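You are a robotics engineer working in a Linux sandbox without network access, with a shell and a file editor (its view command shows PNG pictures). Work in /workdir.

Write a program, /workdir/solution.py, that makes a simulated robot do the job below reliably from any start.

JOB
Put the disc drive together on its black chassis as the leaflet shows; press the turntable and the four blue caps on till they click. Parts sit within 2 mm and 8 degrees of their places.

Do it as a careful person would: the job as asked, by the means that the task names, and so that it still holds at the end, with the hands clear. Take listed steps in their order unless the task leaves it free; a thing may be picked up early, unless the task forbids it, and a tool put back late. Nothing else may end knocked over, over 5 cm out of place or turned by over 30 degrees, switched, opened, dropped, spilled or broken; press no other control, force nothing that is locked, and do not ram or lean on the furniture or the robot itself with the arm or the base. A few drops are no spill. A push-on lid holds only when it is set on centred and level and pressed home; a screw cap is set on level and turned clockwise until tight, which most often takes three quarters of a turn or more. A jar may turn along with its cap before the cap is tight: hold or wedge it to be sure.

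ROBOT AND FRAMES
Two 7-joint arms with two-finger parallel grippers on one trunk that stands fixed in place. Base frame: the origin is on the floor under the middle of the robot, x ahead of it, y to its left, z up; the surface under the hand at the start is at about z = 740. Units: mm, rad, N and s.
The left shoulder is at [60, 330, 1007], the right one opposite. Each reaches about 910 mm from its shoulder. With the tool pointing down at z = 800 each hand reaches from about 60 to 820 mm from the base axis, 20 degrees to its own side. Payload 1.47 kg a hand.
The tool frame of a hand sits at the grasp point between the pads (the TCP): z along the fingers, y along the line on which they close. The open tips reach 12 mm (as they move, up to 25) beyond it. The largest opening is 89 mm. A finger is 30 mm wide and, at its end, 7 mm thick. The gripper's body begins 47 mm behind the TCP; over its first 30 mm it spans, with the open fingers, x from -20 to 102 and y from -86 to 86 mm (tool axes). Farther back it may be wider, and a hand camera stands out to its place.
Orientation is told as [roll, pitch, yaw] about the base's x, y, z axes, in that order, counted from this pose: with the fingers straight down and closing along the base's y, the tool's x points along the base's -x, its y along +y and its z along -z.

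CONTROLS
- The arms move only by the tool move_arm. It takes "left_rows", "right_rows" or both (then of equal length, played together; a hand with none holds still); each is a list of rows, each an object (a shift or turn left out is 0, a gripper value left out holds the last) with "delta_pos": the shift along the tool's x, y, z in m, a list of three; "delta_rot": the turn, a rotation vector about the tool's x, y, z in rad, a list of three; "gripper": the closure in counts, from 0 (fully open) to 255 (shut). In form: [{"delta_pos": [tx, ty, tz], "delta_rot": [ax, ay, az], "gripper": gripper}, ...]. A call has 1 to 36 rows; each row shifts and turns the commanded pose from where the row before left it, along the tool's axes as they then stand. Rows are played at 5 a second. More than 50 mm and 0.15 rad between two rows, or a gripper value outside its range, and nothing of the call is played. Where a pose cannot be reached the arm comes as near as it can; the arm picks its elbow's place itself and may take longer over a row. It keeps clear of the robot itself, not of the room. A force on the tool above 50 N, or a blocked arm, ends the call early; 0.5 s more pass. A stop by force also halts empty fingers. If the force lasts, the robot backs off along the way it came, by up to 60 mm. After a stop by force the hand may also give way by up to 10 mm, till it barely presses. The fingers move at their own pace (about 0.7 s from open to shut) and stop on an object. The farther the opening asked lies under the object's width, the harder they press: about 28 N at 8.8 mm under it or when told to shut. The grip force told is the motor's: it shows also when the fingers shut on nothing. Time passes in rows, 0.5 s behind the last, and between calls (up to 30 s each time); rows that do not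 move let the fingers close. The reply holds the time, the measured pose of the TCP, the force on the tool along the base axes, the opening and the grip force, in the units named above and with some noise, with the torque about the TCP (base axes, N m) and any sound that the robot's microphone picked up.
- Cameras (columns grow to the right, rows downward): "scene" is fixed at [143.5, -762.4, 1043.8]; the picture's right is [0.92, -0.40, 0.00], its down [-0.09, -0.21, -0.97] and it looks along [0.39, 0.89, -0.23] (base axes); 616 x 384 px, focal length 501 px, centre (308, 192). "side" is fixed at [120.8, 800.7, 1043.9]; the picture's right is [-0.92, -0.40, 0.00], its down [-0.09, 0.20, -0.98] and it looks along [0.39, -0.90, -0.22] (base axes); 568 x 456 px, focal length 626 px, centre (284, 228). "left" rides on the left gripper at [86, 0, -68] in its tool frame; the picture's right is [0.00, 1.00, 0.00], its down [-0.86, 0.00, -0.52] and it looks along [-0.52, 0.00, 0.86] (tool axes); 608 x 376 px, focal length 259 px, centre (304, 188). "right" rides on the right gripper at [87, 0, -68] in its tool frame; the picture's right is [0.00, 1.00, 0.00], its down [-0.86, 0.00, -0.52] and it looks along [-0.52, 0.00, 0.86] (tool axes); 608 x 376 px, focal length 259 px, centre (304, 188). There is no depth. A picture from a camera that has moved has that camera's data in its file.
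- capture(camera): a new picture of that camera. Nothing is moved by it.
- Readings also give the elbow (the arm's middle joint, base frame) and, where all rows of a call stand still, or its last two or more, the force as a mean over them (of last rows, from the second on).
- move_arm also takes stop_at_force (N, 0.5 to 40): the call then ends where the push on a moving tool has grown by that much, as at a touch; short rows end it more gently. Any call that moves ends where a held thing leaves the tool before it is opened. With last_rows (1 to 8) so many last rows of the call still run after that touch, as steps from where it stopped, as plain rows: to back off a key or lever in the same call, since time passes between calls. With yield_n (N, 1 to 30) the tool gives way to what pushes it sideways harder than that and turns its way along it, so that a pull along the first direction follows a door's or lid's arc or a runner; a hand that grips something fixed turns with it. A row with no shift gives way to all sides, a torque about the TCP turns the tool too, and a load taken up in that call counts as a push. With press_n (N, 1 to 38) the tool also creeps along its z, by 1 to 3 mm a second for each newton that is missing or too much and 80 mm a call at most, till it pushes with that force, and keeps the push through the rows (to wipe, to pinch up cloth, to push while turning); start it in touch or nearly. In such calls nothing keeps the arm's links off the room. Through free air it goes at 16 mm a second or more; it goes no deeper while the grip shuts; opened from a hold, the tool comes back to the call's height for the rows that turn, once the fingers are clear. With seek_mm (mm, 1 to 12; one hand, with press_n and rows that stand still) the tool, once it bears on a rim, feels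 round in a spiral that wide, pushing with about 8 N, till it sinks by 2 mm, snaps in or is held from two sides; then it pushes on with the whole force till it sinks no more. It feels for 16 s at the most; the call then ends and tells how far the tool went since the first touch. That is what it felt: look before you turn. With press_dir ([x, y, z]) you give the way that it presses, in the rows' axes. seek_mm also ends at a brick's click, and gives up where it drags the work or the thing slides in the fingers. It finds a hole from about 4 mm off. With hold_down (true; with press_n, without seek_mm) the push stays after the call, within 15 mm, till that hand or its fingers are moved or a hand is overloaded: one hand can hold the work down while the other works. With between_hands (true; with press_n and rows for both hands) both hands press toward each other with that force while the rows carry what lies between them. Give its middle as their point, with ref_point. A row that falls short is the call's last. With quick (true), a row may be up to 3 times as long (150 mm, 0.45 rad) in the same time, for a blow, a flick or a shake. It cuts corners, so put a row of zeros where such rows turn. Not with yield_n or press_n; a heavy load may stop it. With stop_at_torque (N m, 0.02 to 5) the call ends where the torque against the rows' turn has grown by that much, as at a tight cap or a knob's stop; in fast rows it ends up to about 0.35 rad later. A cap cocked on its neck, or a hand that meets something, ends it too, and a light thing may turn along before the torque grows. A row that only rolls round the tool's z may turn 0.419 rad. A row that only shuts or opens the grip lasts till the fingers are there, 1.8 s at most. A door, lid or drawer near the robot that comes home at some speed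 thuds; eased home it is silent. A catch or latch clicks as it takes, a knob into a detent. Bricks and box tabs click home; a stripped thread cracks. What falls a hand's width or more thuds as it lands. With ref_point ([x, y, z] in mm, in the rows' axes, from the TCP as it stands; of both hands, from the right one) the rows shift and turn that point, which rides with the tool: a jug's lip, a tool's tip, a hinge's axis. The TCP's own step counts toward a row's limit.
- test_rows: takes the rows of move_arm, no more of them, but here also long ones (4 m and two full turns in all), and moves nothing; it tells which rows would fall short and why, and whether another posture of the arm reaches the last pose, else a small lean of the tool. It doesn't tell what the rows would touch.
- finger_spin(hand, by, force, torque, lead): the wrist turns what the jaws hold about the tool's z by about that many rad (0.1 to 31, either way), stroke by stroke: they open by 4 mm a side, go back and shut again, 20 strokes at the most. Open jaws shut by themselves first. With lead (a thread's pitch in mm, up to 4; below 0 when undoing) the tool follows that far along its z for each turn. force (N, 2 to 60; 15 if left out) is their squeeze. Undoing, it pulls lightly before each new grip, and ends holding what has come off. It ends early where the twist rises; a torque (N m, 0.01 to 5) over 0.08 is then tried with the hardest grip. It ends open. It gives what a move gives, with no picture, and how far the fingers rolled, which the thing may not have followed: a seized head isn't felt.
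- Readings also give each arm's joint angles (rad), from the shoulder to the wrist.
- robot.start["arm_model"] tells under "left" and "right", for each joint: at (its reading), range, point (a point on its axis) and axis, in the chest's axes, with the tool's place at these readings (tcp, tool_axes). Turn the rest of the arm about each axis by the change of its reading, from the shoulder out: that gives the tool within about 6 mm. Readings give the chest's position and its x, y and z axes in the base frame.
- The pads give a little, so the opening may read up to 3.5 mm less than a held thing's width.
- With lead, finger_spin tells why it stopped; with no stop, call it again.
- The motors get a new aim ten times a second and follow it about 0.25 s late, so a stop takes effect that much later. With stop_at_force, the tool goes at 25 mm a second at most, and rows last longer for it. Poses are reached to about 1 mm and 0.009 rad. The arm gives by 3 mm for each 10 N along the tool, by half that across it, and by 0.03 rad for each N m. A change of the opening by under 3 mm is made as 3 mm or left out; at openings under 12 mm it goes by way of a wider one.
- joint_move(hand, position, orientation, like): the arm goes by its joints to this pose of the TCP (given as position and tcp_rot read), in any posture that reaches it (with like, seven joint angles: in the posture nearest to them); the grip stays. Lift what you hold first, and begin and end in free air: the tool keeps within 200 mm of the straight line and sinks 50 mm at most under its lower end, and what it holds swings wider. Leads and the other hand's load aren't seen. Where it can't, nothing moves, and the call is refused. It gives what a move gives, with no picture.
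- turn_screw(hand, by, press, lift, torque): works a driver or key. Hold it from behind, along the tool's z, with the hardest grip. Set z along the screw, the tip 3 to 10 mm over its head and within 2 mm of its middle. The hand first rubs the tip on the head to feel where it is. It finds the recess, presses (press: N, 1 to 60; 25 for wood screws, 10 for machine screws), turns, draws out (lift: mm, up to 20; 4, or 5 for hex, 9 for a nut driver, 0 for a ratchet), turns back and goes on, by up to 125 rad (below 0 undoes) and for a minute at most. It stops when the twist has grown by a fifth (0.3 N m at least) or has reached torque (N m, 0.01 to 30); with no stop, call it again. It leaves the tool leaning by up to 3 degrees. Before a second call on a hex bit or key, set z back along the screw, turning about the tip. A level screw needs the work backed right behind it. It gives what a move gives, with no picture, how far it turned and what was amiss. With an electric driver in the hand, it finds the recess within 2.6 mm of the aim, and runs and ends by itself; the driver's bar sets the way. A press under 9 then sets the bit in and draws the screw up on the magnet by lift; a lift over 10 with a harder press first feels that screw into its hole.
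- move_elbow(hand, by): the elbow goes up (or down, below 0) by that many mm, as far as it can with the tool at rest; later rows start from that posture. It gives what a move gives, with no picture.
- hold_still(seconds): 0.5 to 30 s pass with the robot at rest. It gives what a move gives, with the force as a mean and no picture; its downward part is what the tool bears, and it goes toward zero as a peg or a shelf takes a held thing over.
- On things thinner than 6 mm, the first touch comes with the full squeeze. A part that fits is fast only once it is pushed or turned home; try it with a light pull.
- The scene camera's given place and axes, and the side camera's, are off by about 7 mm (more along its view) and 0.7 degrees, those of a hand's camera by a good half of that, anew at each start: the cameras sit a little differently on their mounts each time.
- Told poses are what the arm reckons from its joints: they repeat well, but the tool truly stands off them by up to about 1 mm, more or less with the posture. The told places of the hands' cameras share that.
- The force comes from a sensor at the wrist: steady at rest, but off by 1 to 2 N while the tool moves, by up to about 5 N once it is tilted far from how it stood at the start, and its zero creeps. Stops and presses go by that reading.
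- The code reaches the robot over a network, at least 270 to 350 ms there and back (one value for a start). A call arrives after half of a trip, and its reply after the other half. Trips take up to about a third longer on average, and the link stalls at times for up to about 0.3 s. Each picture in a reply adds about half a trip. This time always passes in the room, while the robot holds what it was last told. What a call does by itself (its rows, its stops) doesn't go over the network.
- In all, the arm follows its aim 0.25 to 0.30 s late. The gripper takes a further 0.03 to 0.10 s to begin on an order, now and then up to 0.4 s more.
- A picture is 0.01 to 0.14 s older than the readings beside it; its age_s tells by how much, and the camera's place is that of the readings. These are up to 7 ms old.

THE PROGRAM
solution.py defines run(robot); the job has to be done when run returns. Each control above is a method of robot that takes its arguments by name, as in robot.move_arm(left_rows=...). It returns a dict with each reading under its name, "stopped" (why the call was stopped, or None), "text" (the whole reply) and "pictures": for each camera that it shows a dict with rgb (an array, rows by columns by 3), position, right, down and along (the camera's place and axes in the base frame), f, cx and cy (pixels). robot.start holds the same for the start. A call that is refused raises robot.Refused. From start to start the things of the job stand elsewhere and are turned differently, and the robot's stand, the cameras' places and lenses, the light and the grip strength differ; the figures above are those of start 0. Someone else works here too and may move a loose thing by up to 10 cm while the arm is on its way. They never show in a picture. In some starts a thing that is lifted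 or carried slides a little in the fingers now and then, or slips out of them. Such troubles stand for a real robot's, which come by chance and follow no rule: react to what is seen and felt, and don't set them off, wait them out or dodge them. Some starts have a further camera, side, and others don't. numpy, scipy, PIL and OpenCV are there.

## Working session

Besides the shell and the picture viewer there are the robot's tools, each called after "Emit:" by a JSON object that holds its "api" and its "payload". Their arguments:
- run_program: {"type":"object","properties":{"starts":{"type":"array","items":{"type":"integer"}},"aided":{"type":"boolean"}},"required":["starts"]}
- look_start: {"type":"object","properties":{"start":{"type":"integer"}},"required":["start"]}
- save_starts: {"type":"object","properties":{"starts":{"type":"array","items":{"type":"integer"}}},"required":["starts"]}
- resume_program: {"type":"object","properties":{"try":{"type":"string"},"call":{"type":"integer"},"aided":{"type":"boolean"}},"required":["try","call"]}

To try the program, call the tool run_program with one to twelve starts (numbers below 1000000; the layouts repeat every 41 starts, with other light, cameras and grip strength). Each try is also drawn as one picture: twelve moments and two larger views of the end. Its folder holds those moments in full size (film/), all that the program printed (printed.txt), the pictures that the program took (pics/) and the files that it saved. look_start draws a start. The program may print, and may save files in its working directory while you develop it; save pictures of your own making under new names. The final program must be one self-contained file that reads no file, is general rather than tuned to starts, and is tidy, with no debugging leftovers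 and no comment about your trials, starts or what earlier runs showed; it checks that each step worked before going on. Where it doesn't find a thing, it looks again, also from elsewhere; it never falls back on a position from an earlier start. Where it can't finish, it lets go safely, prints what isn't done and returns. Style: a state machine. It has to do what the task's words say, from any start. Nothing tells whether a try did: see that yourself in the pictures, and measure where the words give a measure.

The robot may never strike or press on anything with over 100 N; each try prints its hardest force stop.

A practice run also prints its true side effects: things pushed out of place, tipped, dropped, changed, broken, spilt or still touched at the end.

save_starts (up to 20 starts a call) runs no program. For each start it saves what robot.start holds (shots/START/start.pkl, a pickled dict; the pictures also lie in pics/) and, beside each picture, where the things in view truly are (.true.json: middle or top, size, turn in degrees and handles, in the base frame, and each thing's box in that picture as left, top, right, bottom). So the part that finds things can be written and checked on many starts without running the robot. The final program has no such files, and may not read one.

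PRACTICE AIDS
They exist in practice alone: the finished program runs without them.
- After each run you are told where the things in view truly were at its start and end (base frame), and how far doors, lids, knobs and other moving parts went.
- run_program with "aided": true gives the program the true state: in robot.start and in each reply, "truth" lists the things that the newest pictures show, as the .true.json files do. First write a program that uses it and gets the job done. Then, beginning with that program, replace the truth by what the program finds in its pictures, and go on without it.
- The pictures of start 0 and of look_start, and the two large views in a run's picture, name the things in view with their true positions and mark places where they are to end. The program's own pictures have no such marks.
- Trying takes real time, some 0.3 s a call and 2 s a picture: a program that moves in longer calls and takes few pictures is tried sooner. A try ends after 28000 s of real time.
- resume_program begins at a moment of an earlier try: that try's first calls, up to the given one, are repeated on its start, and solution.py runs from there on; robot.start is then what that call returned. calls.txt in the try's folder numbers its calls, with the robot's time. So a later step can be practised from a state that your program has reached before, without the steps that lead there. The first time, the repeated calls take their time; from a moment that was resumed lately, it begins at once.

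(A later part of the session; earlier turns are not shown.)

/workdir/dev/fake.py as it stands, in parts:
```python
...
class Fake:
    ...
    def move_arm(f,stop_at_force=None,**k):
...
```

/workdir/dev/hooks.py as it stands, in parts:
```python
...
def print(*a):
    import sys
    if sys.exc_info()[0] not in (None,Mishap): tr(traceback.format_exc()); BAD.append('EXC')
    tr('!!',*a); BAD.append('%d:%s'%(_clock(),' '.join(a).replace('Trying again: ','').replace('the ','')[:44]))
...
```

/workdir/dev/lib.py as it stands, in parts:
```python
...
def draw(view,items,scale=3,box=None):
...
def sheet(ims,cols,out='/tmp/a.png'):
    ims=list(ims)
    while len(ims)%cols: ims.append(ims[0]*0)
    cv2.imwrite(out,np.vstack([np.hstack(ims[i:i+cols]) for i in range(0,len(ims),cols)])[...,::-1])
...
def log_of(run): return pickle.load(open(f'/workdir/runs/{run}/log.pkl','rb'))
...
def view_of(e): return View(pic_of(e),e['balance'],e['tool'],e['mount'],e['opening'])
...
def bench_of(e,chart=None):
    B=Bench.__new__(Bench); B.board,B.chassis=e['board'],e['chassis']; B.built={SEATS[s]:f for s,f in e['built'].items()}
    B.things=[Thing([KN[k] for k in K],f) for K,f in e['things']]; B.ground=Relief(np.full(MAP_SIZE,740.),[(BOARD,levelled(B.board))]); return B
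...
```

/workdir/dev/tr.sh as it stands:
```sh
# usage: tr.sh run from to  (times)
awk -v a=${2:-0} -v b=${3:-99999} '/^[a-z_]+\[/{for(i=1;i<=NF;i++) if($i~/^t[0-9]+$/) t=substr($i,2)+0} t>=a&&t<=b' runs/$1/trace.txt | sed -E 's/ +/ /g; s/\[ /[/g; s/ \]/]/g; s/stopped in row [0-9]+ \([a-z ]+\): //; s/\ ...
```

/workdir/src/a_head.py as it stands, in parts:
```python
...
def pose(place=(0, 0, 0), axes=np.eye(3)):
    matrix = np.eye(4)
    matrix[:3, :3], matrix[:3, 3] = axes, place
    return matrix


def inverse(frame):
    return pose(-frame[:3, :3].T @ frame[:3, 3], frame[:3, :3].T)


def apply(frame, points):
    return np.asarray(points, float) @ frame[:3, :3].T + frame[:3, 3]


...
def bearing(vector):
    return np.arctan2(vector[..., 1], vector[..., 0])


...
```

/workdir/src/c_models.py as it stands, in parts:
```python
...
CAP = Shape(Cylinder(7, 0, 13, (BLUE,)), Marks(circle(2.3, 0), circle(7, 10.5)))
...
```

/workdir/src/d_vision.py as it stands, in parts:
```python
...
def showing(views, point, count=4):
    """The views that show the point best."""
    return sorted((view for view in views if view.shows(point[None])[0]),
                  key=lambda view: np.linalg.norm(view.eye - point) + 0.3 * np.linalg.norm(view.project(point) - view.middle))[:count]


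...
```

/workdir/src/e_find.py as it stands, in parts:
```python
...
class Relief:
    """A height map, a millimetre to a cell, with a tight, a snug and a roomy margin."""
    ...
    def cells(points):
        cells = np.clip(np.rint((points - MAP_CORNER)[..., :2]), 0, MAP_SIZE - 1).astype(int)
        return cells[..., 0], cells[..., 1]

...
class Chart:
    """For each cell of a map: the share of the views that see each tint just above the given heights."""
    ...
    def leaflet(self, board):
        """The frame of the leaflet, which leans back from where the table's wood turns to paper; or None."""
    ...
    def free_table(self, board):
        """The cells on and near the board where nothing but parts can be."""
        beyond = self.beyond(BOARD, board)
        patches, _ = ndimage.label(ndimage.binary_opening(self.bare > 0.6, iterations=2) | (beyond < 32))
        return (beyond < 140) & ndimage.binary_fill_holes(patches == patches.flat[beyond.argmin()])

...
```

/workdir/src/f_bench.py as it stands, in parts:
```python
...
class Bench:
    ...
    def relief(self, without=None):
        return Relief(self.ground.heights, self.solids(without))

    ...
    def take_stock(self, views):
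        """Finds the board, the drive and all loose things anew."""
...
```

Emit:
{"api": "run_program", "payload": {"starts": [210,212,218,219,221,222,227,228,229,230,232,244], "aided": true}}

```text
start 210: the program ran to its end; ended at 1158 s after 773 calls; force stops 0; side effects: none; picture: runs/015_start210/film.png
truly, at the start (base frame, mm): rubber damper middle [357.0, 105.0, 754.0], turned -24.0 degrees; rubber damper middle [435.0, 114.0, 754.0], turned 120.0 degrees; rubber damper middle [321.0, 327.0, 746.0], turned 163.0 degrees; rubber damper middle [483.0, -127.0, 754.0], turned 77.0 degrees; steel deck middle [519.0, 323.0, 764.0], turned -60.0 degrees; spindle motor middle [430.0, -76.0, 760.0], turned -66.0 degrees; feed motor middle [584.0, -83.0, 757.0], turned 114.0 degrees; small gear middle [352.0, -287.0, 754.0], turned -104.0 degrees; large gear middle [582.0, 167.0, 754.0], turned -128.0 degrees; laser sled middle [396.0, 8.0, 756.0], turned 39.0 degrees; retaining cap middle [535.0, -294.0, 754.0], turned -143.0 degrees; retaining cap middle [406.0, -238.0, 754.0], turned 71.0 degrees; retaining cap middle [345.0, -33.0, 754.0], turned 5.0 degrees; retaining cap middle [366.0, -222.0, 754.0], turned -111.0 degrees; turntable middle [511.0, -240.0, 754.0], turned 158.0 degrees; green antistatic board middle [491.0, 50.0, 747.0], turned -90.0 degrees
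truly, at the end (base frame, mm): rubber damper middle [577.0, 107.0, 758.0], turned 0.0 degrees; rubber damper middle [495.0, 108.0, 758.0], turned 123.0 degrees; rubber damper middle [577.0, -3.0, 758.0], turned 129.0 degrees; rubber damper middle [495.0, -2.0, 758.0], turned 89.0 degrees; steel deck middle [536.0, 53.0, 774.0], turned -90.0 degrees; spindle motor middle [540.0, 87.0, 778.0], turned -47.0 degrees; feed motor middle [505.0, 80.0, 775.0], turned 115.0 degrees; small gear middle [503.0, 64.0, 779.0], turned -82.0 degrees; large gear middle [507.0, 41.0, 779.0], turned -146.0 degrees; laser sled middle [540.0, 31.0, 776.0], turned 90.0 degrees; retaining cap middle [495.0, -2.0, 772.0], turned -105.0 degrees; retaining cap middle [577.0, 107.0, 772.0], turned 90.0 degrees; retaining cap middle [495.0, 108.0, 772.0], turned 10.0 degrees; retaining cap middle [577.0, -3.0, 772.0], turned -91.0 degrees; turntable middle [540.0, 87.0, 788.0], turned -177.0 degrees; yellow duster middle [535.0, -514.0, 762.0], its own corners [[588.0, -459.0, 741.0], [633.0, -544.0, 743.0], [503.0, -482.0, 792.0], [483.0, -439.0, 741.0]], 20% lying open
482:sled is not where it was.|1157:The drive is assembled. real 1435 cpu 142

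start 212: the program ran to its end; ended at 1126 s after 748 calls; force stops 0; side effects: none; picture: runs/015_start212/film.png
truly, at the start (base frame, mm): rubber damper middle [388.0, 162.0, 754.0], turned -105.0 degrees; rubber damper middle [710.0, 36.0, 746.0], turned 166.0 degrees; rubber damper middle [579.0, -242.0, 754.0], turned 48.0 degrees; rubber damper middle [394.0, 213.0, 754.0], turned 27.0 degrees; steel deck middle [593.0, 152.0, 765.0], turned 91.0 degrees; spindle motor middle [372.0, -298.0, 752.0], turned 21.0 degrees; feed motor middle [502.0, -265.0, 757.0], turned -167.0 degrees; small gear middle [416.0, 9.0, 754.0], turned -112.0 degrees; large gear middle [463.0, -424.0, 754.0], turned 156.0 degrees; laser sled middle [488.0, -329.0, 756.0], turned 178.0 degrees; retaining cap middle [645.0, -214.0, 754.0], turned -35.0 degrees; retaining cap middle [447.0, -98.0, 754.0], turned 164.0 degrees; retaining cap middle [452.0, -179.0, 754.0], turned -147.0 degrees; retaining cap middle [596.0, -382.0, 754.0], turned 126.0 degrees; turntable middle [657.0, -282.0, 754.0], turned 21.0 degrees; green antistatic board middle [541.0, -100.0, 747.0], turned -90.0 degrees
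truly, at the end (base frame, mm): rubber damper middle [545.0, -45.0, 758.0], turned -109.0 degrees; rubber damper middle [545.0, -156.0, 758.0], turned 136.0 degrees; rubber damper middle [626.0, -45.0, 758.0], turned 53.0 degrees; rubber damper middle [627.0, -155.0, 758.0], turned -109.0 degrees; steel deck middle [586.0, -100.0, 774.0], turned -90.0 degrees; spindle motor middle [590.0, -66.0, 778.0], turned 8.0 degrees; feed motor middle [555.0, -72.0, 775.0], turned -146.0 degrees; small gear middle [553.0, -89.0, 779.0], turned -118.0 degrees; large gear middle [557.0, -112.0, 779.0], turned -168.0 degrees; laser sled middle [590.0, -122.0, 776.0], turned -90.0 degrees; retaining cap middle [545.0, -155.0, 772.0], turned -33.0 degrees; retaining cap middle [626.0, -45.0, 772.0], turned 172.0 degrees; retaining cap middle [627.0, -155.0, 772.0], turned -155.0 degrees; retaining cap middle [544.0, -45.0, 772.0], turned 152.0 degrees; turntable middle [590.0, -66.0, 788.0], turned 41.0 degrees; yellow duster middle [585.0, -664.0, 762.0], its own corners [[638.0, -609.0, 741.0], [683.0, -694.0, 743.0], [553.0, -632.0, 792.0], [533.0, -589.0, 741.0]], 20% lying open
279:damper is not where it was.|1126:The drive is assembled. real 1352 cpu 125

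start 218: the program ran to its end; ended at 1258 s after 790 calls; force stops 0; side effects: none; picture: runs/015_start218/film.png
truly, at the start (base frame, mm): rubber damper middle [445.0, 321.0, 754.0], turned 113.0 degrees; rubber damper middle [507.0, 438.0, 754.0], turned 94.0 degrees; rubber damper middle [544.0, -2.0, 754.0], turned -10.0 degrees; rubber damper middle [501.0, 397.0, 754.0], turned 31.0 degrees; steel deck middle [601.0, 386.0, 763.0], turned -66.0 degrees; spindle motor middle [372.0, 25.0, 752.0], turned 36.0 degrees; feed motor middle [695.0, -97.0, 757.0], turned -70.0 degrees; small gear middle [666.0, -36.0, 754.0], turned -131.0 degrees; large gear middle [531.0, -240.0, 754.0], turned -120.0 degrees; laser sled middle [683.0, 17.0, 756.0], turned -53.0 degrees; retaining cap middle [644.0, 217.0, 754.0], turned 52.0 degrees; retaining cap middle [431.0, 91.0, 754.0], turned -109.0 degrees; retaining cap middle [376.0, 157.0, 746.0], turned 60.0 degrees; retaining cap middle [371.0, -245.0, 746.0], turned 155.0 degrees; turntable middle [410.0, -26.0, 754.0], turned -113.0 degrees; green antistatic board middle [541.0, 100.0, 747.0], turned -90.0 degrees
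truly, at the end (base frame, mm): rubber damper middle [627.0, 44.0, 758.0], turned 96.0 degrees; rubber damper middle [545.0, 154.0, 758.0], turned 36.0 degrees; rubber damper middle [545.0, 44.0, 758.0], turned 36.0 degrees; rubber damper middle [627.0, 154.0, 758.0], turned 24.0 degrees; steel deck middle [586.0, 99.0, 774.0], turned -90.0 degrees; spindle motor middle [590.0, 133.0, 778.0], turned 18.0 degrees; feed motor middle [555.0, 127.0, 775.0], turned -52.0 degrees; small gear middle [553.0, 110.0, 779.0], turned -109.0 degrees; large gear middle [557.0, 87.0, 779.0], turned -99.0 degrees; laser sled middle [591.0, 78.0, 776.0], turned 90.0 degrees; retaining cap middle [545.0, 44.0, 772.0], turned 31.0 degrees; retaining cap middle [544.0, 154.0, 772.0], turned -85.0 degrees; retaining cap middle [626.0, 154.0, 772.0], turned 72.0 degrees; retaining cap middle [627.0, 44.0, 772.0], turned -137.0 degrees; turntable middle [590.0, 133.0, 788.0], turned -86.0 degrees; yellow duster middle [585.0, -464.0, 762.0], its own corners [[638.0, -409.0, 741.0], [683.0, -494.0, 743.0], [553.0, -432.0, 792.0], [533.0, -389.0, 741.0]], 20% lying open
787:cap is not where it was.|1257:The drive is assembled. real 1476 cpu 148

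start 219: the program ran to its end; ended at 1102 s after 726 calls; force stops 0; side effects: none; picture: runs/015_start219/film.png
truly, at the start (base frame, mm): rubber damper middle [724.0, 38.0, 754.0], turned -66.0 degrees; rubber damper middle [422.0, 199.0, 746.0], turned -102.0 degrees; rubber damper middle [546.0, 342.0, 754.0], turned -179.0 degrees; rubber damper middle [722.0, 132.0, 754.0], turned -96.0 degrees; steel deck middle [689.0, 267.0, 764.0], turned 0.0 degrees; spindle motor middle [424.0, -48.0, 756.0], turned 117.0 degrees; feed motor middle [459.0, -112.0, 757.0], turned 36.0 degrees; small gear middle [482.0, 86.0, 754.0], turned -134.0 degrees; large gear middle [473.0, -57.0, 754.0], turned -103.0 degrees; laser sled middle [705.0, -211.0, 756.0], turned 9.0 degrees; retaining cap middle [733.0, -362.0, 746.0], turned 173.0 degrees; retaining cap middle [742.0, -252.0, 754.0], turned 89.0 degrees; retaining cap middle [544.0, -363.0, 746.0], turned 68.0 degrees; retaining cap middle [530.0, -311.0, 754.0], turned 61.0 degrees; turntable middle [505.0, -5.0, 754.0], turned 159.0 degrees; green antistatic board middle [591.0, 0.0, 747.0], turned -90.0 degrees
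truly, at the end (base frame, mm): rubber damper middle [678.0, 56.0, 758.0], turned -32.0 degrees; rubber damper middle [676.0, -54.0, 758.0], turned -136.0 degrees; rubber damper middle [595.0, 56.0, 758.0], turned 148.0 degrees; rubber damper middle [594.0, -53.0, 758.0], turned 168.0 degrees; steel deck middle [636.0, 1.0, 774.0], turned -90.0 degrees; spindle motor middle [641.0, 34.0, 778.0], turned 152.0 degrees; feed motor middle [606.0, 29.0, 775.0], turned 62.0 degrees; small gear middle [604.0, 12.0, 779.0], turned -146.0 degrees; large gear middle [608.0, -11.0, 779.0], turned -103.0 degrees; laser sled middle [641.0, -20.0, 776.0], turned 89.0 degrees; retaining cap middle [595.0, -53.0, 772.0], turned -159.0 degrees; retaining cap middle [595.0, 57.0, 772.0], turned 128.0 degrees; retaining cap middle [677.0, 56.0, 772.0], turned 163.0 degrees; retaining cap middle [677.0, -54.0, 772.0], turned 83.0 degrees; turntable middle [641.0, 34.0, 788.0], turned 147.0 degrees; yellow duster middle [635.0, -565.0, 762.0], its own corners [[688.0, -509.0, 741.0], [733.0, -594.0, 743.0], [603.0, -532.0, 792.0], [583.0, -489.0, 741.0]], 20% lying open
1101:The drive is assembled. real 1370 cpu 124

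start 221: the program ran to its end; ended at 1244 s after 795 calls; force stops 0; side effects: none; picture: runs/015_start221/film.png
truly, at the start (base frame, mm): rubber damper middle [489.0, 77.0, 754.0], turned -106.0 degrees; rubber damper middle [552.0, -139.0, 754.0], turned 135.0 degrees; rubber damper middle [622.0, -188.0, 754.0], turned -94.0 degrees; rubber damper middle [579.0, 278.0, 754.0], turned 88.0 degrees; steel deck middle [703.0, 266.0, 761.0], turned -53.0 degrees; spindle motor middle [674.0, -208.0, 760.0], turned 100.0 degrees; feed motor middle [767.0, -105.0, 757.0], turned 6.0 degrees; small gear middle [597.0, 99.0, 754.0], turned 99.0 degrees; large gear middle [530.0, -77.0, 754.0], turned -40.0 degrees; laser sled middle [578.0, -406.0, 753.0], turned 125.0 degrees; retaining cap middle [496.0, 31.0, 754.0], turned 116.0 degrees; retaining cap middle [487.0, 110.0, 754.0], turned -116.0 degrees; retaining cap middle [601.0, -247.0, 754.0], turned -174.0 degrees; retaining cap middle [469.0, -380.0, 747.0], turned -103.0 degrees; turntable middle [632.0, -310.0, 754.0], turned -8.0 degrees; green antistatic board middle [641.0, -50.0, 747.0], turned -90.0 degrees
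truly, at the end (base frame, mm): rubber damper middle [727.0, -102.0, 758.0], turned -135.0 degrees; rubber damper middle [727.0, 8.0, 758.0], turned 143.0 degrees; rubber damper middle [645.0, 7.0, 758.0], turned -62.0 degrees; rubber damper middle [646.0, -103.0, 758.0], turned 64.0 degrees; steel deck middle [687.0, -47.0, 774.0], turned -90.0 degrees; spindle motor middle [690.0, -13.0, 778.0], turned 105.0 degrees; feed motor middle [655.0, -19.0, 775.0], turned 27.0 degrees; small gear middle [654.0, -37.0, 779.0], turned 56.0 degrees; large gear middle [658.0, -59.0, 779.0], turned -43.0 degrees; laser sled middle [691.0, -70.0, 776.0], turned 90.0 degrees; retaining cap middle [645.0, 7.0, 772.0], turned 100.0 degrees; retaining cap middle [645.0, -103.0, 772.0], turned -144.0 degrees; retaining cap middle [727.0, 8.0, 772.0], turned -160.0 degrees; retaining cap middle [727.0, -102.0, 772.0], turned -125.0 degrees; turntable middle [690.0, -13.0, 788.0], turned 13.0 degrees; yellow duster middle [685.0, -615.0, 762.0], its own corners [[738.0, -559.0, 741.0], [783.0, -644.0, 743.0], [653.0, -582.0, 792.0], [633.0, -539.0, 741.0]], 20% lying open
457:feed motor is not where it was.|1243:The drive is assembled. real 1557 cpu 160

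start 222: the program ran to its end; ended at 1069 s after 714 calls; force stops 0; side effects: none; picture: runs/015_start222/film.png
truly, at the start (base frame, mm): rubber damper middle [531.0, 129.0, 754.0], turned -2.0 degrees; rubber damper middle [708.0, -28.0, 746.0], turned 134.0 degrees; rubber damper middle [373.0, -125.0, 747.0], turned 92.0 degrees; rubber damper middle [431.0, -88.0, 754.0], turned -40.0 degrees; steel deck middle [458.0, 335.0, 758.0], turned -120.0 degrees; spindle motor middle [598.0, -258.0, 760.0], turned 72.0 degrees; feed motor middle [544.0, -312.0, 757.0], turned -158.0 degrees; small gear middle [471.0, 146.0, 754.0], turned 98.0 degrees; large gear middle [390.0, -215.0, 754.0], turned 121.0 degrees; laser sled middle [411.0, -331.0, 756.0], turned -123.0 degrees; retaining cap middle [500.0, -178.0, 754.0], turned 48.0 degrees; retaining cap middle [465.0, -289.0, 754.0], turned -167.0 degrees; retaining cap middle [684.0, -93.0, 754.0], turned -107.0 degrees; retaining cap middle [672.0, -21.0, 754.0], turned -55.0 degrees; turntable middle [646.0, -341.0, 754.0], turned 132.0 degrees; green antistatic board middle [541.0, 0.0, 747.0], turned -90.0 degrees
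truly, at the end (base frame, mm): rubber damper middle [625.0, -52.0, 758.0], turned -9.0 degrees; rubber damper middle [543.0, -51.0, 758.0], turned -180.0 degrees; rubber damper middle [626.0, 58.0, 758.0], turned -173.0 degrees; rubber damper middle [543.0, 58.0, 758.0], turned -32.0 degrees; steel deck middle [585.0, 3.0, 774.0], turned -90.0 degrees; spindle motor middle [589.0, 37.0, 778.0], turned 106.0 degrees; feed motor middle [554.0, 31.0, 775.0], turned -124.0 degrees; small gear middle [552.0, 14.0, 779.0], turned 94.0 degrees; large gear middle [556.0, -9.0, 779.0], turned 128.0 degrees; laser sled middle [589.0, -18.0, 776.0], turned -90.0 degrees; retaining cap middle [626.0, 58.0, 772.0], turned 73.0 degrees; retaining cap middle [625.0, -52.0, 772.0], turned -146.0 degrees; retaining cap middle [544.0, 58.0, 772.0], turned -84.0 degrees; retaining cap middle [543.0, -52.0, 772.0], turned -52.0 degrees; turntable middle [589.0, 37.0, 788.0], turned 161.0 degrees; yellow duster middle [585.0, -564.0, 762.0], its own corners [[638.0, -508.0, 741.0], [683.0, -594.0, 743.0], [553.0, -532.0, 792.0], [533.0, -489.0, 741.0]], 20% lying open
1069:The drive is assembled. real 1346 cpu 128

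start 227: the program ran to its end; ended at 1112 s after 711 calls; force stops 0; side effects: none; picture: runs/015_start227/film.png
truly, at the start (base frame, mm): rubber damper middle [709.0, 65.0, 746.0], turned 29.0 degrees; rubber damper middle [555.0, 292.0, 754.0], turned 27.0 degrees; rubber damper middle [479.0, 260.0, 754.0], turned 42.0 degrees; rubber damper middle [440.0, 9.0, 754.0], turned -132.0 degrees; steel deck middle [627.0, 179.0, 765.0], turned -118.0 degrees; spindle motor middle [518.0, -198.0, 760.0], turned 13.0 degrees; feed motor middle [418.0, -364.0, 749.0], turned -14.0 degrees; small gear middle [657.0, -184.0, 754.0], turned 80.0 degrees; large gear middle [450.0, -124.0, 754.0], turned 121.0 degrees; laser sled middle [370.0, -244.0, 753.0], turned 83.0 degrees; retaining cap middle [408.0, -146.0, 754.0], turned -108.0 degrees; retaining cap middle [502.0, -322.0, 754.0], turned -46.0 degrees; retaining cap middle [677.0, -328.0, 754.0], turned 59.0 degrees; retaining cap middle [465.0, -183.0, 754.0], turned -102.0 degrees; turntable middle [532.0, -250.0, 754.0], turned 57.0 degrees; green antistatic board middle [541.0, 0.0, 747.0], turned -90.0 degrees
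truly, at the end (base frame, mm): rubber damper middle [544.0, -52.0, 758.0], turned 29.0 degrees; rubber damper middle [625.0, 57.0, 758.0], turned -20.0 degrees; rubber damper middle [626.0, -52.0, 758.0], turned 26.0 degrees; rubber damper middle [544.0, 57.0, 758.0], turned -115.0 degrees; steel deck middle [585.0, 3.0, 774.0], turned -90.0 degrees; spindle motor middle [589.0, 37.0, 778.0], turned 30.0 degrees; feed motor middle [555.0, 31.0, 775.0], turned 27.0 degrees; small gear middle [552.0, 14.0, 779.0], turned 100.0 degrees; large gear middle [556.0, -9.0, 779.0], turned 124.0 degrees; laser sled middle [589.0, -18.0, 776.0], turned 90.0 degrees; retaining cap middle [626.0, -53.0, 772.0], turned -114.0 degrees; retaining cap middle [544.0, 57.0, 772.0], turned -8.0 degrees; retaining cap middle [544.0, -53.0, 772.0], turned 85.0 degrees; retaining cap middle [626.0, 57.0, 772.0], turned -82.0 degrees; turntable middle [589.0, 37.0, 788.0], turned 87.0 degrees; yellow duster middle [585.0, -564.0, 762.0], its own corners [[638.0, -508.0, 741.0], [683.0, -594.0, 743.0], [553.0, -532.0, 792.0], [533.0, -489.0, 741.0]], 20% lying open
1111:The drive is assembled. real 1405 cpu 136

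start 228: the program ran to its end; ended at 3335 s after 2257 calls; force stops 0; side effects: none; picture: runs/015_start228/film.png
truly, at the start (base frame, mm): rubber damper middle [340.0, 107.0, 754.0], turned 51.0 degrees; rubber damper middle [362.0, 261.0, 754.0], turned -136.0 degrees; rubber damper middle [423.0, 200.0, 754.0], turned 61.0 degrees; rubber damper middle [389.0, 308.0, 754.0], turned -76.0 degrees; steel deck middle [574.0, 223.0, 765.0], turned 64.0 degrees; spindle motor middle [490.0, -62.0, 760.0], turned 7.0 degrees; feed motor middle [322.0, -202.0, 749.0], turned 75.0 degrees; small gear middle [343.0, -263.0, 754.0], turned 87.0 degrees; large gear middle [634.0, -220.0, 754.0], turned 77.0 degrees; laser sled middle [606.0, -90.0, 756.0], turned 178.0 degrees; retaining cap middle [662.0, 39.0, 746.0], turned -5.0 degrees; retaining cap middle [535.0, -145.0, 754.0], turned -116.0 degrees; retaining cap middle [324.0, -126.0, 746.0], turned -102.0 degrees; retaining cap middle [474.0, -110.0, 754.0], turned 114.0 degrees; turntable middle [414.0, -33.0, 754.0], turned -43.0 degrees; green antistatic board middle [491.0, 50.0, 747.0], turned -90.0 degrees
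truly, at the end (base frame, mm): rubber damper middle [432.0, 120.0, 758.0], turned 11.0 degrees; rubber damper middle [391.0, -11.0, 758.0], turned 126.0 degrees; rubber damper middle [343.0, 55.0, 758.0], turned -3.0 degrees; rubber damper middle [480.0, 54.0, 758.0], turned -157.0 degrees; steel deck middle [412.0, 55.0, 774.0], turned -144.0 degrees; spindle motor middle [441.0, 72.0, 778.0], turned -37.0 degrees; feed motor middle [416.0, 96.0, 775.0], turned 30.0 degrees; small gear middle [401.0, 87.0, 779.0], turned 43.0 degrees; large gear middle [385.0, 71.0, 779.0], turned 43.0 degrees; laser sled middle [397.0, 38.0, 776.0], turned -144.0 degrees; retaining cap middle [689.0, -11.0, 746.0], turned -4.0 degrees; retaining cap middle [432.0, 120.0, 772.0], turned -135.0 degrees; retaining cap middle [392.0, -11.0, 772.0], turned -40.0 degrees; retaining cap middle [480.0, 54.0, 772.0], turned 73.0 degrees; turntable middle [441.0, 72.0, 788.0], turned -89.0 degrees; yellow duster middle [535.0, -514.0, 762.0], its own corners [[588.0, -459.0, 741.0], [633.0, -544.0, 743.0], [503.0, -482.0, 792.0], [483.0, -439.0, 741.0]], 20% lying open
925:cap is not where it was.|1045:cap slid in fingers.|1067:cap is not where it was.|1123:chassis is not where it was.|1186:chassis is not where it was.|1248:chassis is not where it was.|1308:chassis is not where it was.|1370:chassis is not where it was.|..|3334:Not done: cap. real 3000 cpu 449

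start 229: the program ran to its end; ended at 1062 s after 721 calls; force stops 0; side effects: none; picture: runs/015_start229/film.png
truly, at the start (base frame, mm): rubber damper middle [455.0, 187.0, 754.0], turned 59.0 degrees; rubber damper middle [689.0, 185.0, 754.0], turned -174.0 degrees; rubber damper middle [441.0, -132.0, 754.0], turned -6.0 degrees; rubber damper middle [587.0, 7.0, 754.0], turned 134.0 degrees; steel deck middle [704.0, 75.0, 762.0], turned 105.0 degrees; spindle motor middle [722.0, -325.0, 760.0], turned -62.0 degrees; feed motor middle [743.0, -272.0, 757.0], turned -178.0 degrees; small gear middle [607.0, -323.0, 754.0], turned 142.0 degrees; large gear middle [477.0, -232.0, 754.0], turned 28.0 degrees; laser sled middle [482.0, -301.0, 756.0], turned -96.0 degrees; retaining cap middle [515.0, -259.0, 754.0], turned -47.0 degrees; retaining cap middle [437.0, 52.0, 754.0], turned 20.0 degrees; retaining cap middle [558.0, -323.0, 754.0], turned -113.0 degrees; retaining cap middle [420.0, -271.0, 746.0], turned 148.0 degrees; turntable middle [676.0, -432.0, 754.0], turned -73.0 degrees; green antistatic board middle [591.0, -100.0, 747.0], turned -90.0 degrees
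truly, at the end (base frame, mm): rubber damper middle [676.0, -153.0, 758.0], turned 21.0 degrees; rubber damper middle [594.0, -154.0, 758.0], turned 173.0 degrees; rubber damper middle [676.0, -43.0, 758.0], turned -12.0 degrees; rubber damper middle [594.0, -43.0, 758.0], turned 104.0 degrees; steel deck middle [636.0, -99.0, 774.0], turned -90.0 degrees; spindle motor middle [639.0, -65.0, 778.0], turned -38.0 degrees; feed motor middle [605.0, -71.0, 775.0], turned 141.0 degrees; small gear middle [603.0, -89.0, 779.0], turned 156.0 degrees; large gear middle [607.0, -111.0, 779.0], turned 45.0 degrees; laser sled middle [640.0, -120.0, 776.0], turned -90.0 degrees; retaining cap middle [676.0, -43.0, 772.0], turned -30.0 degrees; retaining cap middle [594.0, -154.0, 772.0], turned -11.0 degrees; retaining cap middle [594.0, -44.0, 772.0], turned -73.0 degrees; retaining cap middle [676.0, -153.0, 772.0], turned -143.0 degrees; turntable middle [639.0, -65.0, 788.0], turned -34.0 degrees; yellow duster middle [635.0, -664.0, 762.0], its own corners [[688.0, -608.0, 741.0], [733.0, -694.0, 743.0], [603.0, -632.0, 792.0], [583.0, -589.0, 741.0]], 20% lying open
1061:The drive is assembled. real 1381 cpu 131

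start 230: the program ran to its end; ended at 1246 s after 811 calls; force stops 0; side effects: none; picture: runs/015_start230/film.png
truly, at the start (base frame, mm): rubber damper middle [361.0, 286.0, 754.0], turned 82.0 degrees; rubber damper middle [536.0, 56.0, 754.0], turned 135.0 degrees; rubber damper middle [493.0, -187.0, 754.0], turned 149.0 degrees; rubber damper middle [662.0, 95.0, 746.0], turned 44.0 degrees; steel deck middle [545.0, 237.0, 763.0], turned 81.0 degrees; spindle motor middle [527.0, -412.0, 756.0], turned 57.0 degrees; feed motor middle [581.0, -216.0, 757.0], turned -26.0 degrees; small gear middle [323.0, 99.0, 746.0], turned 129.0 degrees; large gear middle [382.0, -179.0, 754.0], turned 151.0 degrees; laser sled middle [628.0, -356.0, 756.0], turned -52.0 degrees; retaining cap middle [657.0, -42.0, 746.0], turned -46.0 degrees; retaining cap middle [371.0, -78.0, 754.0], turned 168.0 degrees; retaining cap middle [538.0, -189.0, 754.0], turned -107.0 degrees; retaining cap middle [569.0, -165.0, 754.0], turned 162.0 degrees; turntable middle [429.0, -372.0, 754.0], turned -74.0 degrees; green antistatic board middle [491.0, -50.0, 747.0], turned -90.0 degrees
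truly, at the end (base frame, mm): rubber damper middle [576.0, -102.0, 758.0], turned 82.0 degrees; rubber damper middle [576.0, 7.0, 758.0], turned 177.0 degrees; rubber damper middle [494.0, -103.0, 758.0], turned 135.0 degrees; rubber damper middle [494.0, 7.0, 758.0], turned 48.0 degrees; steel deck middle [535.0, -48.0, 774.0], turned -90.0 degrees; spindle motor middle [539.0, -14.0, 778.0], turned 103.0 degrees; feed motor middle [504.0, -20.0, 775.0], turned -9.0 degrees; small gear middle [502.0, -37.0, 779.0], turned -152.0 degrees; large gear middle [506.0, -60.0, 779.0], turned 149.0 degrees; laser sled middle [539.0, -70.0, 776.0], turned -90.0 degrees; retaining cap middle [494.0, -103.0, 772.0], turned -30.0 degrees; retaining cap middle [576.0, -102.0, 772.0], turned 159.0 degrees; retaining cap middle [576.0, 8.0, 772.0], turned -92.0 degrees; retaining cap middle [494.0, 7.0, 772.0], turned 171.0 degrees; turntable middle [539.0, -14.0, 788.0], turned -28.0 degrees; yellow duster middle [535.0, -614.0, 762.0], its own corners [[588.0, -559.0, 741.0], [633.0, -644.0, 743.0], [503.0, -582.0, 792.0], [483.0, -539.0, 741.0]], 20% lying open
424:spindle motor is not where it was.|1246:The drive is assembled. real 1514 cpu 175

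start 232: the program ran to its end; ended at 1316 s after 815 calls; force stops 0; side effects: none; picture: runs/015_start232/film.png
truly, at the start (base frame, mm): rubber damper middle [623.0, 116.0, 754.0], turned 105.0 degrees; rubber damper middle [507.0, 146.0, 754.0], turned -54.0 degrees; rubber damper middle [437.0, 65.0, 754.0], turned 126.0 degrees; rubber damper middle [430.0, 27.0, 754.0], turned -90.0 degrees; steel deck middle [428.0, 264.0, 758.0], turned 28.0 degrees; spindle motor middle [400.0, -39.0, 760.0], turned 97.0 degrees; feed motor middle [715.0, -246.0, 748.0], turned -89.0 degrees; small gear middle [401.0, 127.0, 754.0], turned -177.0 degrees; large gear middle [482.0, -97.0, 754.0], turned 178.0 degrees; laser sled middle [394.0, -237.0, 756.0], turned -120.0 degrees; retaining cap middle [465.0, 110.0, 754.0], turned 127.0 degrees; retaining cap middle [481.0, -234.0, 754.0], turned -77.0 degrees; retaining cap middle [706.0, -208.0, 747.0], turned 95.0 degrees; retaining cap middle [691.0, -128.0, 754.0], turned -135.0 degrees; turntable middle [679.0, -330.0, 755.0], turned -114.0 degrees; green antistatic board middle [541.0, 0.0, 747.0], turned -90.0 degrees
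truly, at the end (base frame, mm): rubber damper middle [545.0, -52.0, 758.0], turned 84.0 degrees; rubber damper middle [545.0, 58.0, 758.0], turned -71.0 degrees; rubber damper middle [627.0, -52.0, 758.0], turned 133.0 degrees; rubber damper middle [627.0, 58.0, 758.0], turned -65.0 degrees; steel deck middle [586.0, 3.0, 774.0], turned -90.0 degrees; spindle motor middle [590.0, 37.0, 778.0], turned 104.0 degrees; feed motor middle [556.0, 32.0, 775.0], turned -110.0 degrees; small gear middle [554.0, 14.0, 779.0], turned -172.0 degrees; large gear middle [557.0, -8.0, 779.0], turned -175.0 degrees; laser sled middle [591.0, -18.0, 776.0], turned -90.0 degrees; retaining cap middle [627.0, 57.0, 772.0], turned 124.0 degrees; retaining cap middle [627.0, -53.0, 772.0], turned -60.0 degrees; retaining cap middle [545.0, 58.0, 772.0], turned -171.0 degrees; retaining cap middle [545.0, -52.0, 772.0], turned -129.0 degrees; turntable middle [590.0, 37.0, 788.0], turned -76.0 degrees; yellow duster middle [585.0, -564.0, 762.0], its own corners [[638.0, -509.0, 741.0], [683.0, -594.0, 743.0], [553.0, -532.0, 792.0], [533.0, -489.0, 741.0]], 20% lying open
859:cap slid in fingers.|978:cap slid in fingers.|1315:The drive is assembled. real 1616 cpu 155

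start 244: the program ran to its end; ended at 1435 s after 920 calls; force stops 0; side effects: none; picture: runs/015_start244/film.png
truly, at the start (base frame, mm): rubber damper middle [560.0, 125.0, 754.0], turned -15.0 degrees; rubber damper middle [486.0, 152.0, 754.0], turned -61.0 degrees; rubber damper middle [443.0, 295.0, 754.0], turned 13.0 degrees; rubber damper middle [684.0, 80.0, 754.0], turned 35.0 degrees; steel deck middle [580.0, 318.0, 760.0], turned 27.0 degrees; spindle motor middle [387.0, -61.0, 760.0], turned 153.0 degrees; feed motor middle [726.0, -46.0, 748.0], turned 91.0 degrees; small gear middle [662.0, -222.0, 754.0], turned 90.0 degrees; large gear middle [429.0, -250.0, 754.0], turned -179.0 degrees; laser sled middle [698.0, -97.0, 753.0], turned -79.0 degrees; retaining cap middle [387.0, 85.0, 754.0], turned -1.0 degrees; retaining cap middle [586.0, -253.0, 754.0], turned 81.0 degrees; retaining cap middle [705.0, -337.0, 746.0], turned -53.0 degrees; retaining cap middle [657.0, -363.0, 746.0], turned -74.0 degrees; turntable middle [458.0, -321.0, 754.0], turned 69.0 degrees; green antistatic board middle [541.0, 0.0, 747.0], turned -90.0 degrees
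truly, at the end (base frame, mm): rubber damper middle [545.0, 57.0, 758.0], turned -23.0 degrees; rubber damper middle [627.0, 56.0, 758.0], turned -54.0 degrees; rubber damper middle [627.0, -54.0, 758.0], turned -24.0 degrees; rubber damper middle [545.0, -53.0, 758.0], turned -20.0 degrees; steel deck middle [586.0, 1.0, 774.0], turned -90.0 degrees; spindle motor middle [590.0, 35.0, 778.0], turned -173.0 degrees; feed motor middle [555.0, 29.0, 775.0], turned 72.0 degrees; small gear middle [553.0, 12.0, 779.0], turned 108.0 degrees; large gear middle [557.0, -10.0, 779.0], turned -150.0 degrees; laser sled middle [590.0, -21.0, 776.0], turned -90.0 degrees; retaining cap middle [627.0, -54.0, 772.0], turned -30.0 degrees; retaining cap middle [627.0, 56.0, 772.0], turned 110.0 degrees; retaining cap middle [545.0, -54.0, 772.0], turned -81.0 degrees; retaining cap middle [545.0, 56.0, 772.0], turned 88.0 degrees; turntable middle [590.0, 35.0, 788.0], turned 103.0 degrees; yellow duster middle [585.0, -564.0, 762.0], its own corners [[638.0, -509.0, 741.0], [683.0, -594.0, 743.0], [553.0, -532.0, 792.0], [533.0, -489.0, 741.0]], 20% lying open
368:deck slid in fingers.|398:deck is not where it was.|1253:stopped in row 10 (right hand): held thing l|1434:The drive is assembled. real 1683 cpu 202
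```

```bash
cd /workdir; W=190 bash dev/tr.sh 015_start228 880 1260
```

```text
examine[cap] t885 #150
 confirmed cap [-0.3 0.1 1.1] e0.65 p0.88 TRUE cap d[0.5 0.4 0.6] tilt 0
press[cap] t894 #153
 mv r t906 at [493.2 106.6 803.2] miss [0.8 0.7 7] F [-2.4 -2 10.6] w 0.0 
 mv r t907 at [493 106.6 802.2] miss [1.2 1.1 9.5] F [-2.1 -2.3 13.5] w 0.0 : snap
examine[cap] t911 #153
 rec cap True [661.1 38 746.5] tilt 0 e0.64 p0.58 TRUE cap d[0.9 1 -0.5] tilt 0
 plan right SEAT cost 1.1 w14 lean 10 world lean 10 at [11.1 0 28.3]
pick[cap] t922 #156
 pre 0.06 [0.6 0.1 -0]
!! Trying again: the cap is not where it was.
recover[cap] t926 #157
survey[cap] t932 #157
 stock 0 + 14 chassis [533.4 51.3 747.7]
 missed retaining cap [689.0, -11.0, 746.0] 0
search[cap] t982 #169
 cpu 14
examine[cap] t1001 #172
 rec cap True [574 -3.4 772.1] tilt 0 e0.66 p0.81 TRUE cap d[-0 0.4 -0.1] tilt 0
 plan left SEAT cost 2.8 w14 lean -10 world lean -10 at [-11.1 0 28.3]
pick[cap] t1025 #175
 pre 0.81 [0.1 0.3 -0]
insert[cap] t1043 #177
 like 0.37
!! Trying again: the cap slid in the fingers.
recover[cap] t1046 #178
set_down[cap] t1049 #178
 down left [0.8 -0.4 21.5] stop
examine[cap] t1057 #178
 elbow l [0.1 0.3 0.7 2.2 -0.1 0.8 -1.8] -> [0.4 0.3 0.3 2.2 0.1 0.8 -1.9] tool [0.5 -0.1 0.5]
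 rec cap False [390.7 -10.3 754.4] tilt 0 e0.31 p-0.18 TRUE damper d[0.3 -0.7 3.6] tilt 0
!! Trying again: the cap is not where it was.
recover[cap] t1068 #181
survey[cap] t1075 #181
 large 0.49 board [2.6 -0.3 -0.8]
 large 0.20 [-114.5 -7.5 0.7]
!! Trying again: the chassis is not where it was.
recover[cap] t1124 #193
survey[cap] t1136 #193
 elbow r [-0.1 0.3 0.8 2 0.1 1 -1.7] -> [0.2 0.2 0.4 2 0.2 1 -1.8] tool [0 -0.1 0.2]
 large 0.51 board [2.6 -0.1 -0.8]
 large 0.21 [-115.1 -7.3 0.2]
!! Trying again: the chassis is not where it was.
recover[cap] t1186 #205
survey[cap] t1199 #205
 large 0.51 board [2.7 -0 -0.9]
 large 0.22 [-114.6 -7.8 0.4]
!! Trying again: the chassis is not where it was.
recover[cap] t1248 #217
```

View /workdir/runs/015_start228/film.png

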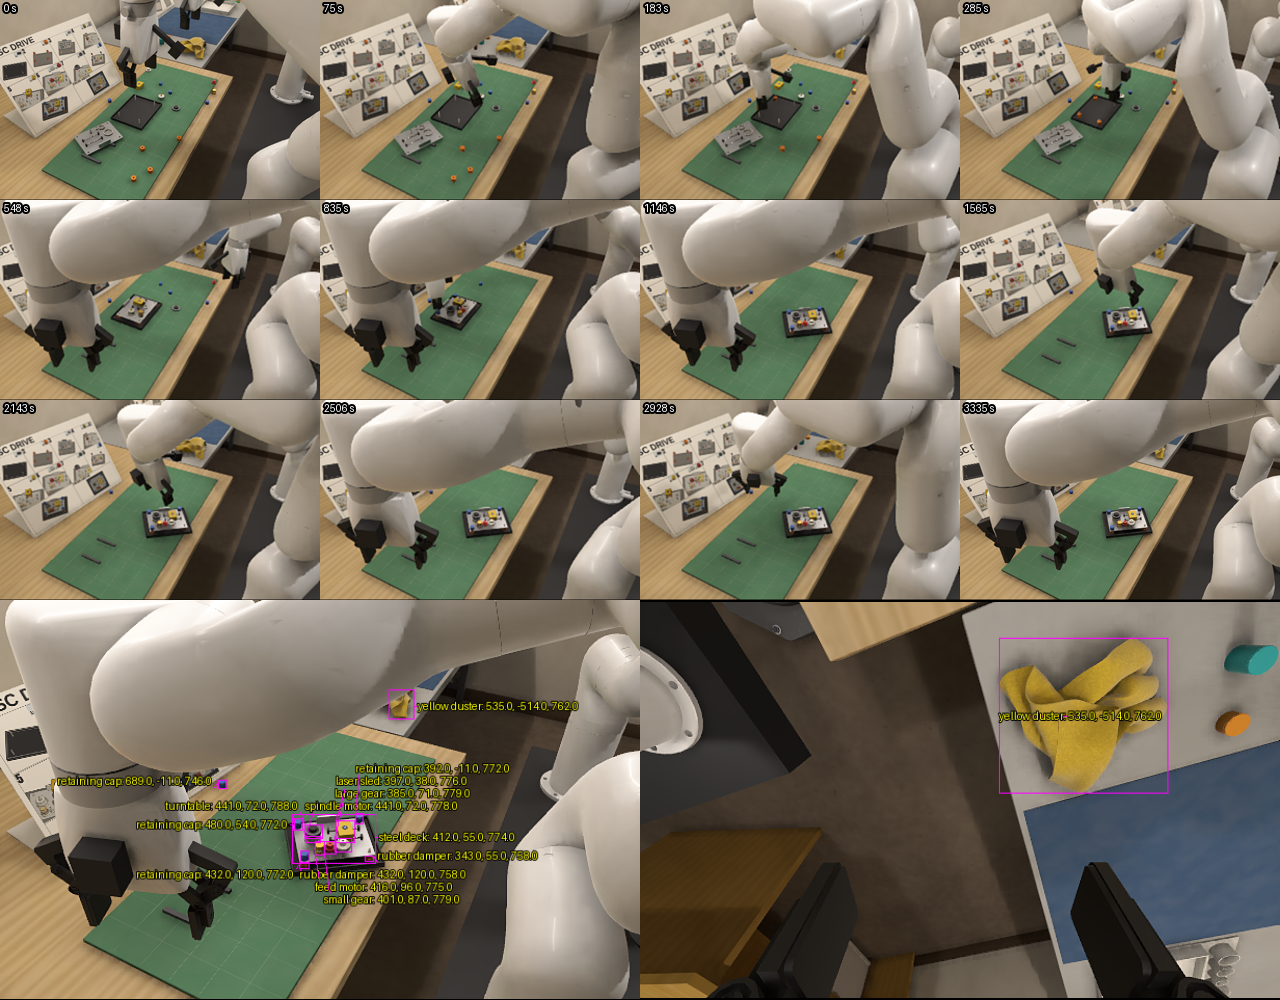

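```bash
cd /workdir/dev; cat > c5.py <<'E'
from lib import *
L=log_of('015_start228')
E=L[157:169]; V=[view_of(e) for e in E]; B=bench_of(E[0])
chart=Chart(V); B.take_stock(V); P=np.array([689,-11,746.])
free=chart.free_table(B.board); lf=chart.leaflet(B.board)
print('leaflet',lf[:3,3],np.degrees(bearing(lf[:3,0])),apply(inverse(lf),P),[t.middle for t in B.things])
solids,heights=B.solids(),B.relief().heights
c2=Chart(V,heights,solids)
def crop(a,k=2):
    i,j=Relief.cells(P); i,j=i//k,j//k; r=80//k
    return cv2.resize(np.float32(a[i-r:i+r,j-r:j+r]),(300,300),interpolation=cv2.INTER_NEAREST)
g=lambda a:np.dstack([np.clip(a*255,0,255).astype('u1')]*3)
ims=[g(crop(free)),g(crop(c2.coloured)),g(crop(chart.coloured)),g(crop((heights-740)/40,1))]
ims+=[draw(v,[(CAP,pose(P-6*Z)),],3,(300,300)) for v in showing(V,P,4)]
sheet(ims,4)
E
rm -f /tmp/a.png; python c5.py
```

```text
leaflet [720.04 106.56 740.  ] -98.05878213936957 [120.75  -1.66  15.37] []
```

View /tmp/a.png

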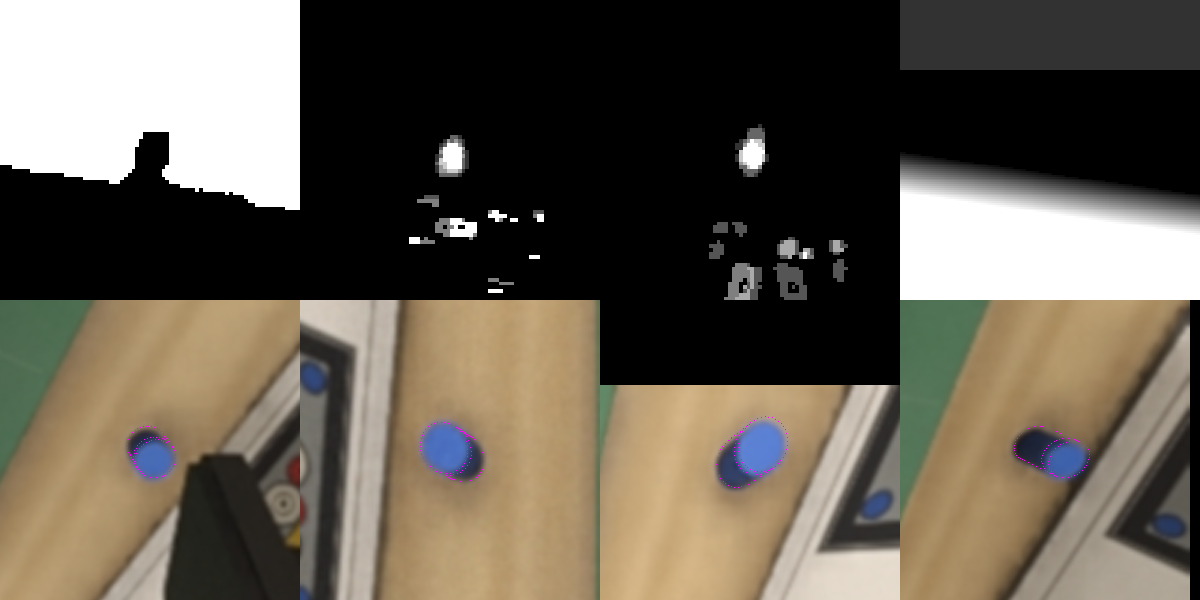

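```bash
cd /workdir/runs/015_start228; ls; grep -n -E " 10[2-5][0-9]\.[0-9]" calls.txt | cut -c1-260 | head -40; sed -n 1,5p calls.txt | cut -c1-300
```

```text
calls.txt
film
film.png
log.pkl
pics
printed.txt
solution.py
trace.txt
682:682 1021.8 s move_arm
683:683 1022.2 s capture
684:684 1022.8 s test_rows
685:685 1025.1 s move_arm
686:686 1025.4 s capture
687:687 1031.2 s test_rows
688:688 1035.1 s move_arm
689:689 1035.5 s capture
690:690 1036.7 s move_arm
691:691 1038.7 s move_arm
692:692 1040.5 s move_arm
693:693 1040.8 s capture
694:694 1043.1 s move_arm
695:695 1043.5 s test_rows
696:696 1045.5 s move_arm
697:697 1045.9 s capture
698:698 1047.3 s move_arm
699:699 1048.8 s move_arm
700:700 1049.3 s test_rows
701:701 1051.5 s move_arm
702:702 1053.0 s move_arm
703:703 1054.8 s move_arm
704:704 1057.0 s move_arm
705:705 1058.6 s move_elbow
706:706 1058.9 s test_rows
1 0.2 s capture
2 0.7 s capture
3 1.2 s capture
4 5.0 s move_elbow
5 5.4 s test_rows
```

```bash
cd /workdir; cp solution.py /tmp/sol_dev.py; cat > solution.py <<'E'
def run(robot):
    def p(t,r): print(t,r['left_position'],r['left_wrist_force'],r['left_torque'],r['left_grip_width'],r['stopped'])
    def z(mm,n,**k):
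        import numpy as np
        from scipy.spatial.transform import Rotation as R
        M=R.from_euler('xyz',robot.start['left_tcp_rot']).as_matrix()@np.diag([-1.,1,-1])
        d=(M.T@[0,0,mm/n/1000]).tolist()
        return robot.move_arm(left_rows=[{'delta_pos':d}]*n+[{}]*2,**k)
    p('grip',robot.hold_still(seconds=1))
    p('up',z(30,5)); p('still',robot.hold_still(seconds=1))
    p('down',z(-40,10,stop_at_force=5))
    p('open',robot.move_arm(left_rows=[{'gripper':190}]*4))
    p('up',z(30,5)); p('still',robot.hold_still(seconds=1))
E
```

```text
(no output)
```

Emit:
{"api": "resume_program", "payload": {"try": "015_start228", "call": 693}}

```text
start 228: the program ran to its end; ended at 1056 s after 7 calls; force stops 0; side effects: none; picture: runs/016_start228/film.png
truly, at the start (base frame, mm): rubber damper middle [340.0, 107.0, 754.0], turned 51.0 degrees; rubber damper middle [362.0, 261.0, 754.0], turned -136.0 degrees; rubber damper middle [423.0, 200.0, 754.0], turned 61.0 degrees; rubber damper middle [389.0, 308.0, 754.0], turned -76.0 degrees; steel deck middle [574.0, 223.0, 765.0], turned 64.0 degrees; spindle motor middle [490.0, -62.0, 760.0], turned 7.0 degrees; feed motor middle [322.0, -202.0, 749.0], turned 75.0 degrees; small gear middle [343.0, -263.0, 754.0], turned 87.0 degrees; large gear middle [634.0, -220.0, 754.0], turned 77.0 degrees; laser sled middle [606.0, -90.0, 756.0], turned 178.0 degrees; retaining cap middle [662.0, 39.0, 746.0], turned -5.0 degrees; retaining cap middle [535.0, -145.0, 754.0], turned -116.0 degrees; retaining cap middle [324.0, -126.0, 746.0], turned -102.0 degrees; retaining cap middle [474.0, -110.0, 754.0], turned 114.0 degrees; turntable middle [414.0, -33.0, 754.0], turned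 -43.0 degrees; green antistatic board middle [491.0, 50.0, 747.0], turned -90.0 degrees
truly, at the end (base frame, mm): rubber damper middle [494.0, 108.0, 758.0], turned 63.0 degrees; rubber damper middle [574.0, -4.0, 758.0], turned 179.0 degrees; rubber damper middle [492.0, -2.0, 758.0], turned 50.0 degrees; rubber damper middle [576.0, 106.0, 758.0], turned -104.0 degrees; steel deck middle [534.0, 52.0, 774.0], turned -91.0 degrees; spindle motor middle [538.0, 86.0, 778.0], turned 16.0 degrees; feed motor middle [504.0, 80.0, 775.0], turned 83.0 degrees; small gear middle [502.0, 63.0, 779.0], turned 96.0 degrees; large gear middle [505.0, 41.0, 779.0], turned 96.0 degrees; laser sled middle [538.0, 30.0, 776.0], turned -91.0 degrees; retaining cap middle [689.0, -11.0, 746.0], turned -4.0 degrees; retaining cap middle [494.0, 108.0, 772.0], turned -83.0 degrees; retaining cap middle [574.0, -4.0, 772.0], turned -21.0 degrees; retaining cap middle [576.0, 106.0, 772.0], turned 126.0 degrees; turntable middle [538.0, 86.0, 788.0], turned -36.0 degrees; drive chassis middle [534.0, 52.0, 761.0], turned -91.0 degrees
grip [570.4, -7.1, 796.0] [0.5, 1.3, -0.3] [-0.15, 0.06, 0.02] 13.9 None
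up [570.4, -7.7, 825.4] [0.7, 0.3, -4.0] [-0.27, 0.0, 0.01] 13.9 None
still [570.3, -7.6, 825.2] [0.9, 0.7, -3.8] [-0.3, 0.03, 0.01] 13.9 None
down [570.0, -7.7, 796.3] [0.8, 0.2, -0.5] [-0.12, 0.08, 0.02] 13.9 stopped in row 9 (left hand): the force on the tool changed by as much as was asked; the commanded pose now lies on the row's line, as far along as the tool got
open [570.2, -7.4, 796.1] [0.8, 0.8, -0.4] [-0.15, 0.08, 0.02] 22.8 None
up [570.1, -7.3, 826.4] [0.6, 0.7, -0.4] [-0.11, 0.08, 0.01] 22.8 None
still [570.0, -7.3, 826.3] [0.7, 0.8, -0.3] [-0.12, 0.1, 0.01] 22.8 None
```

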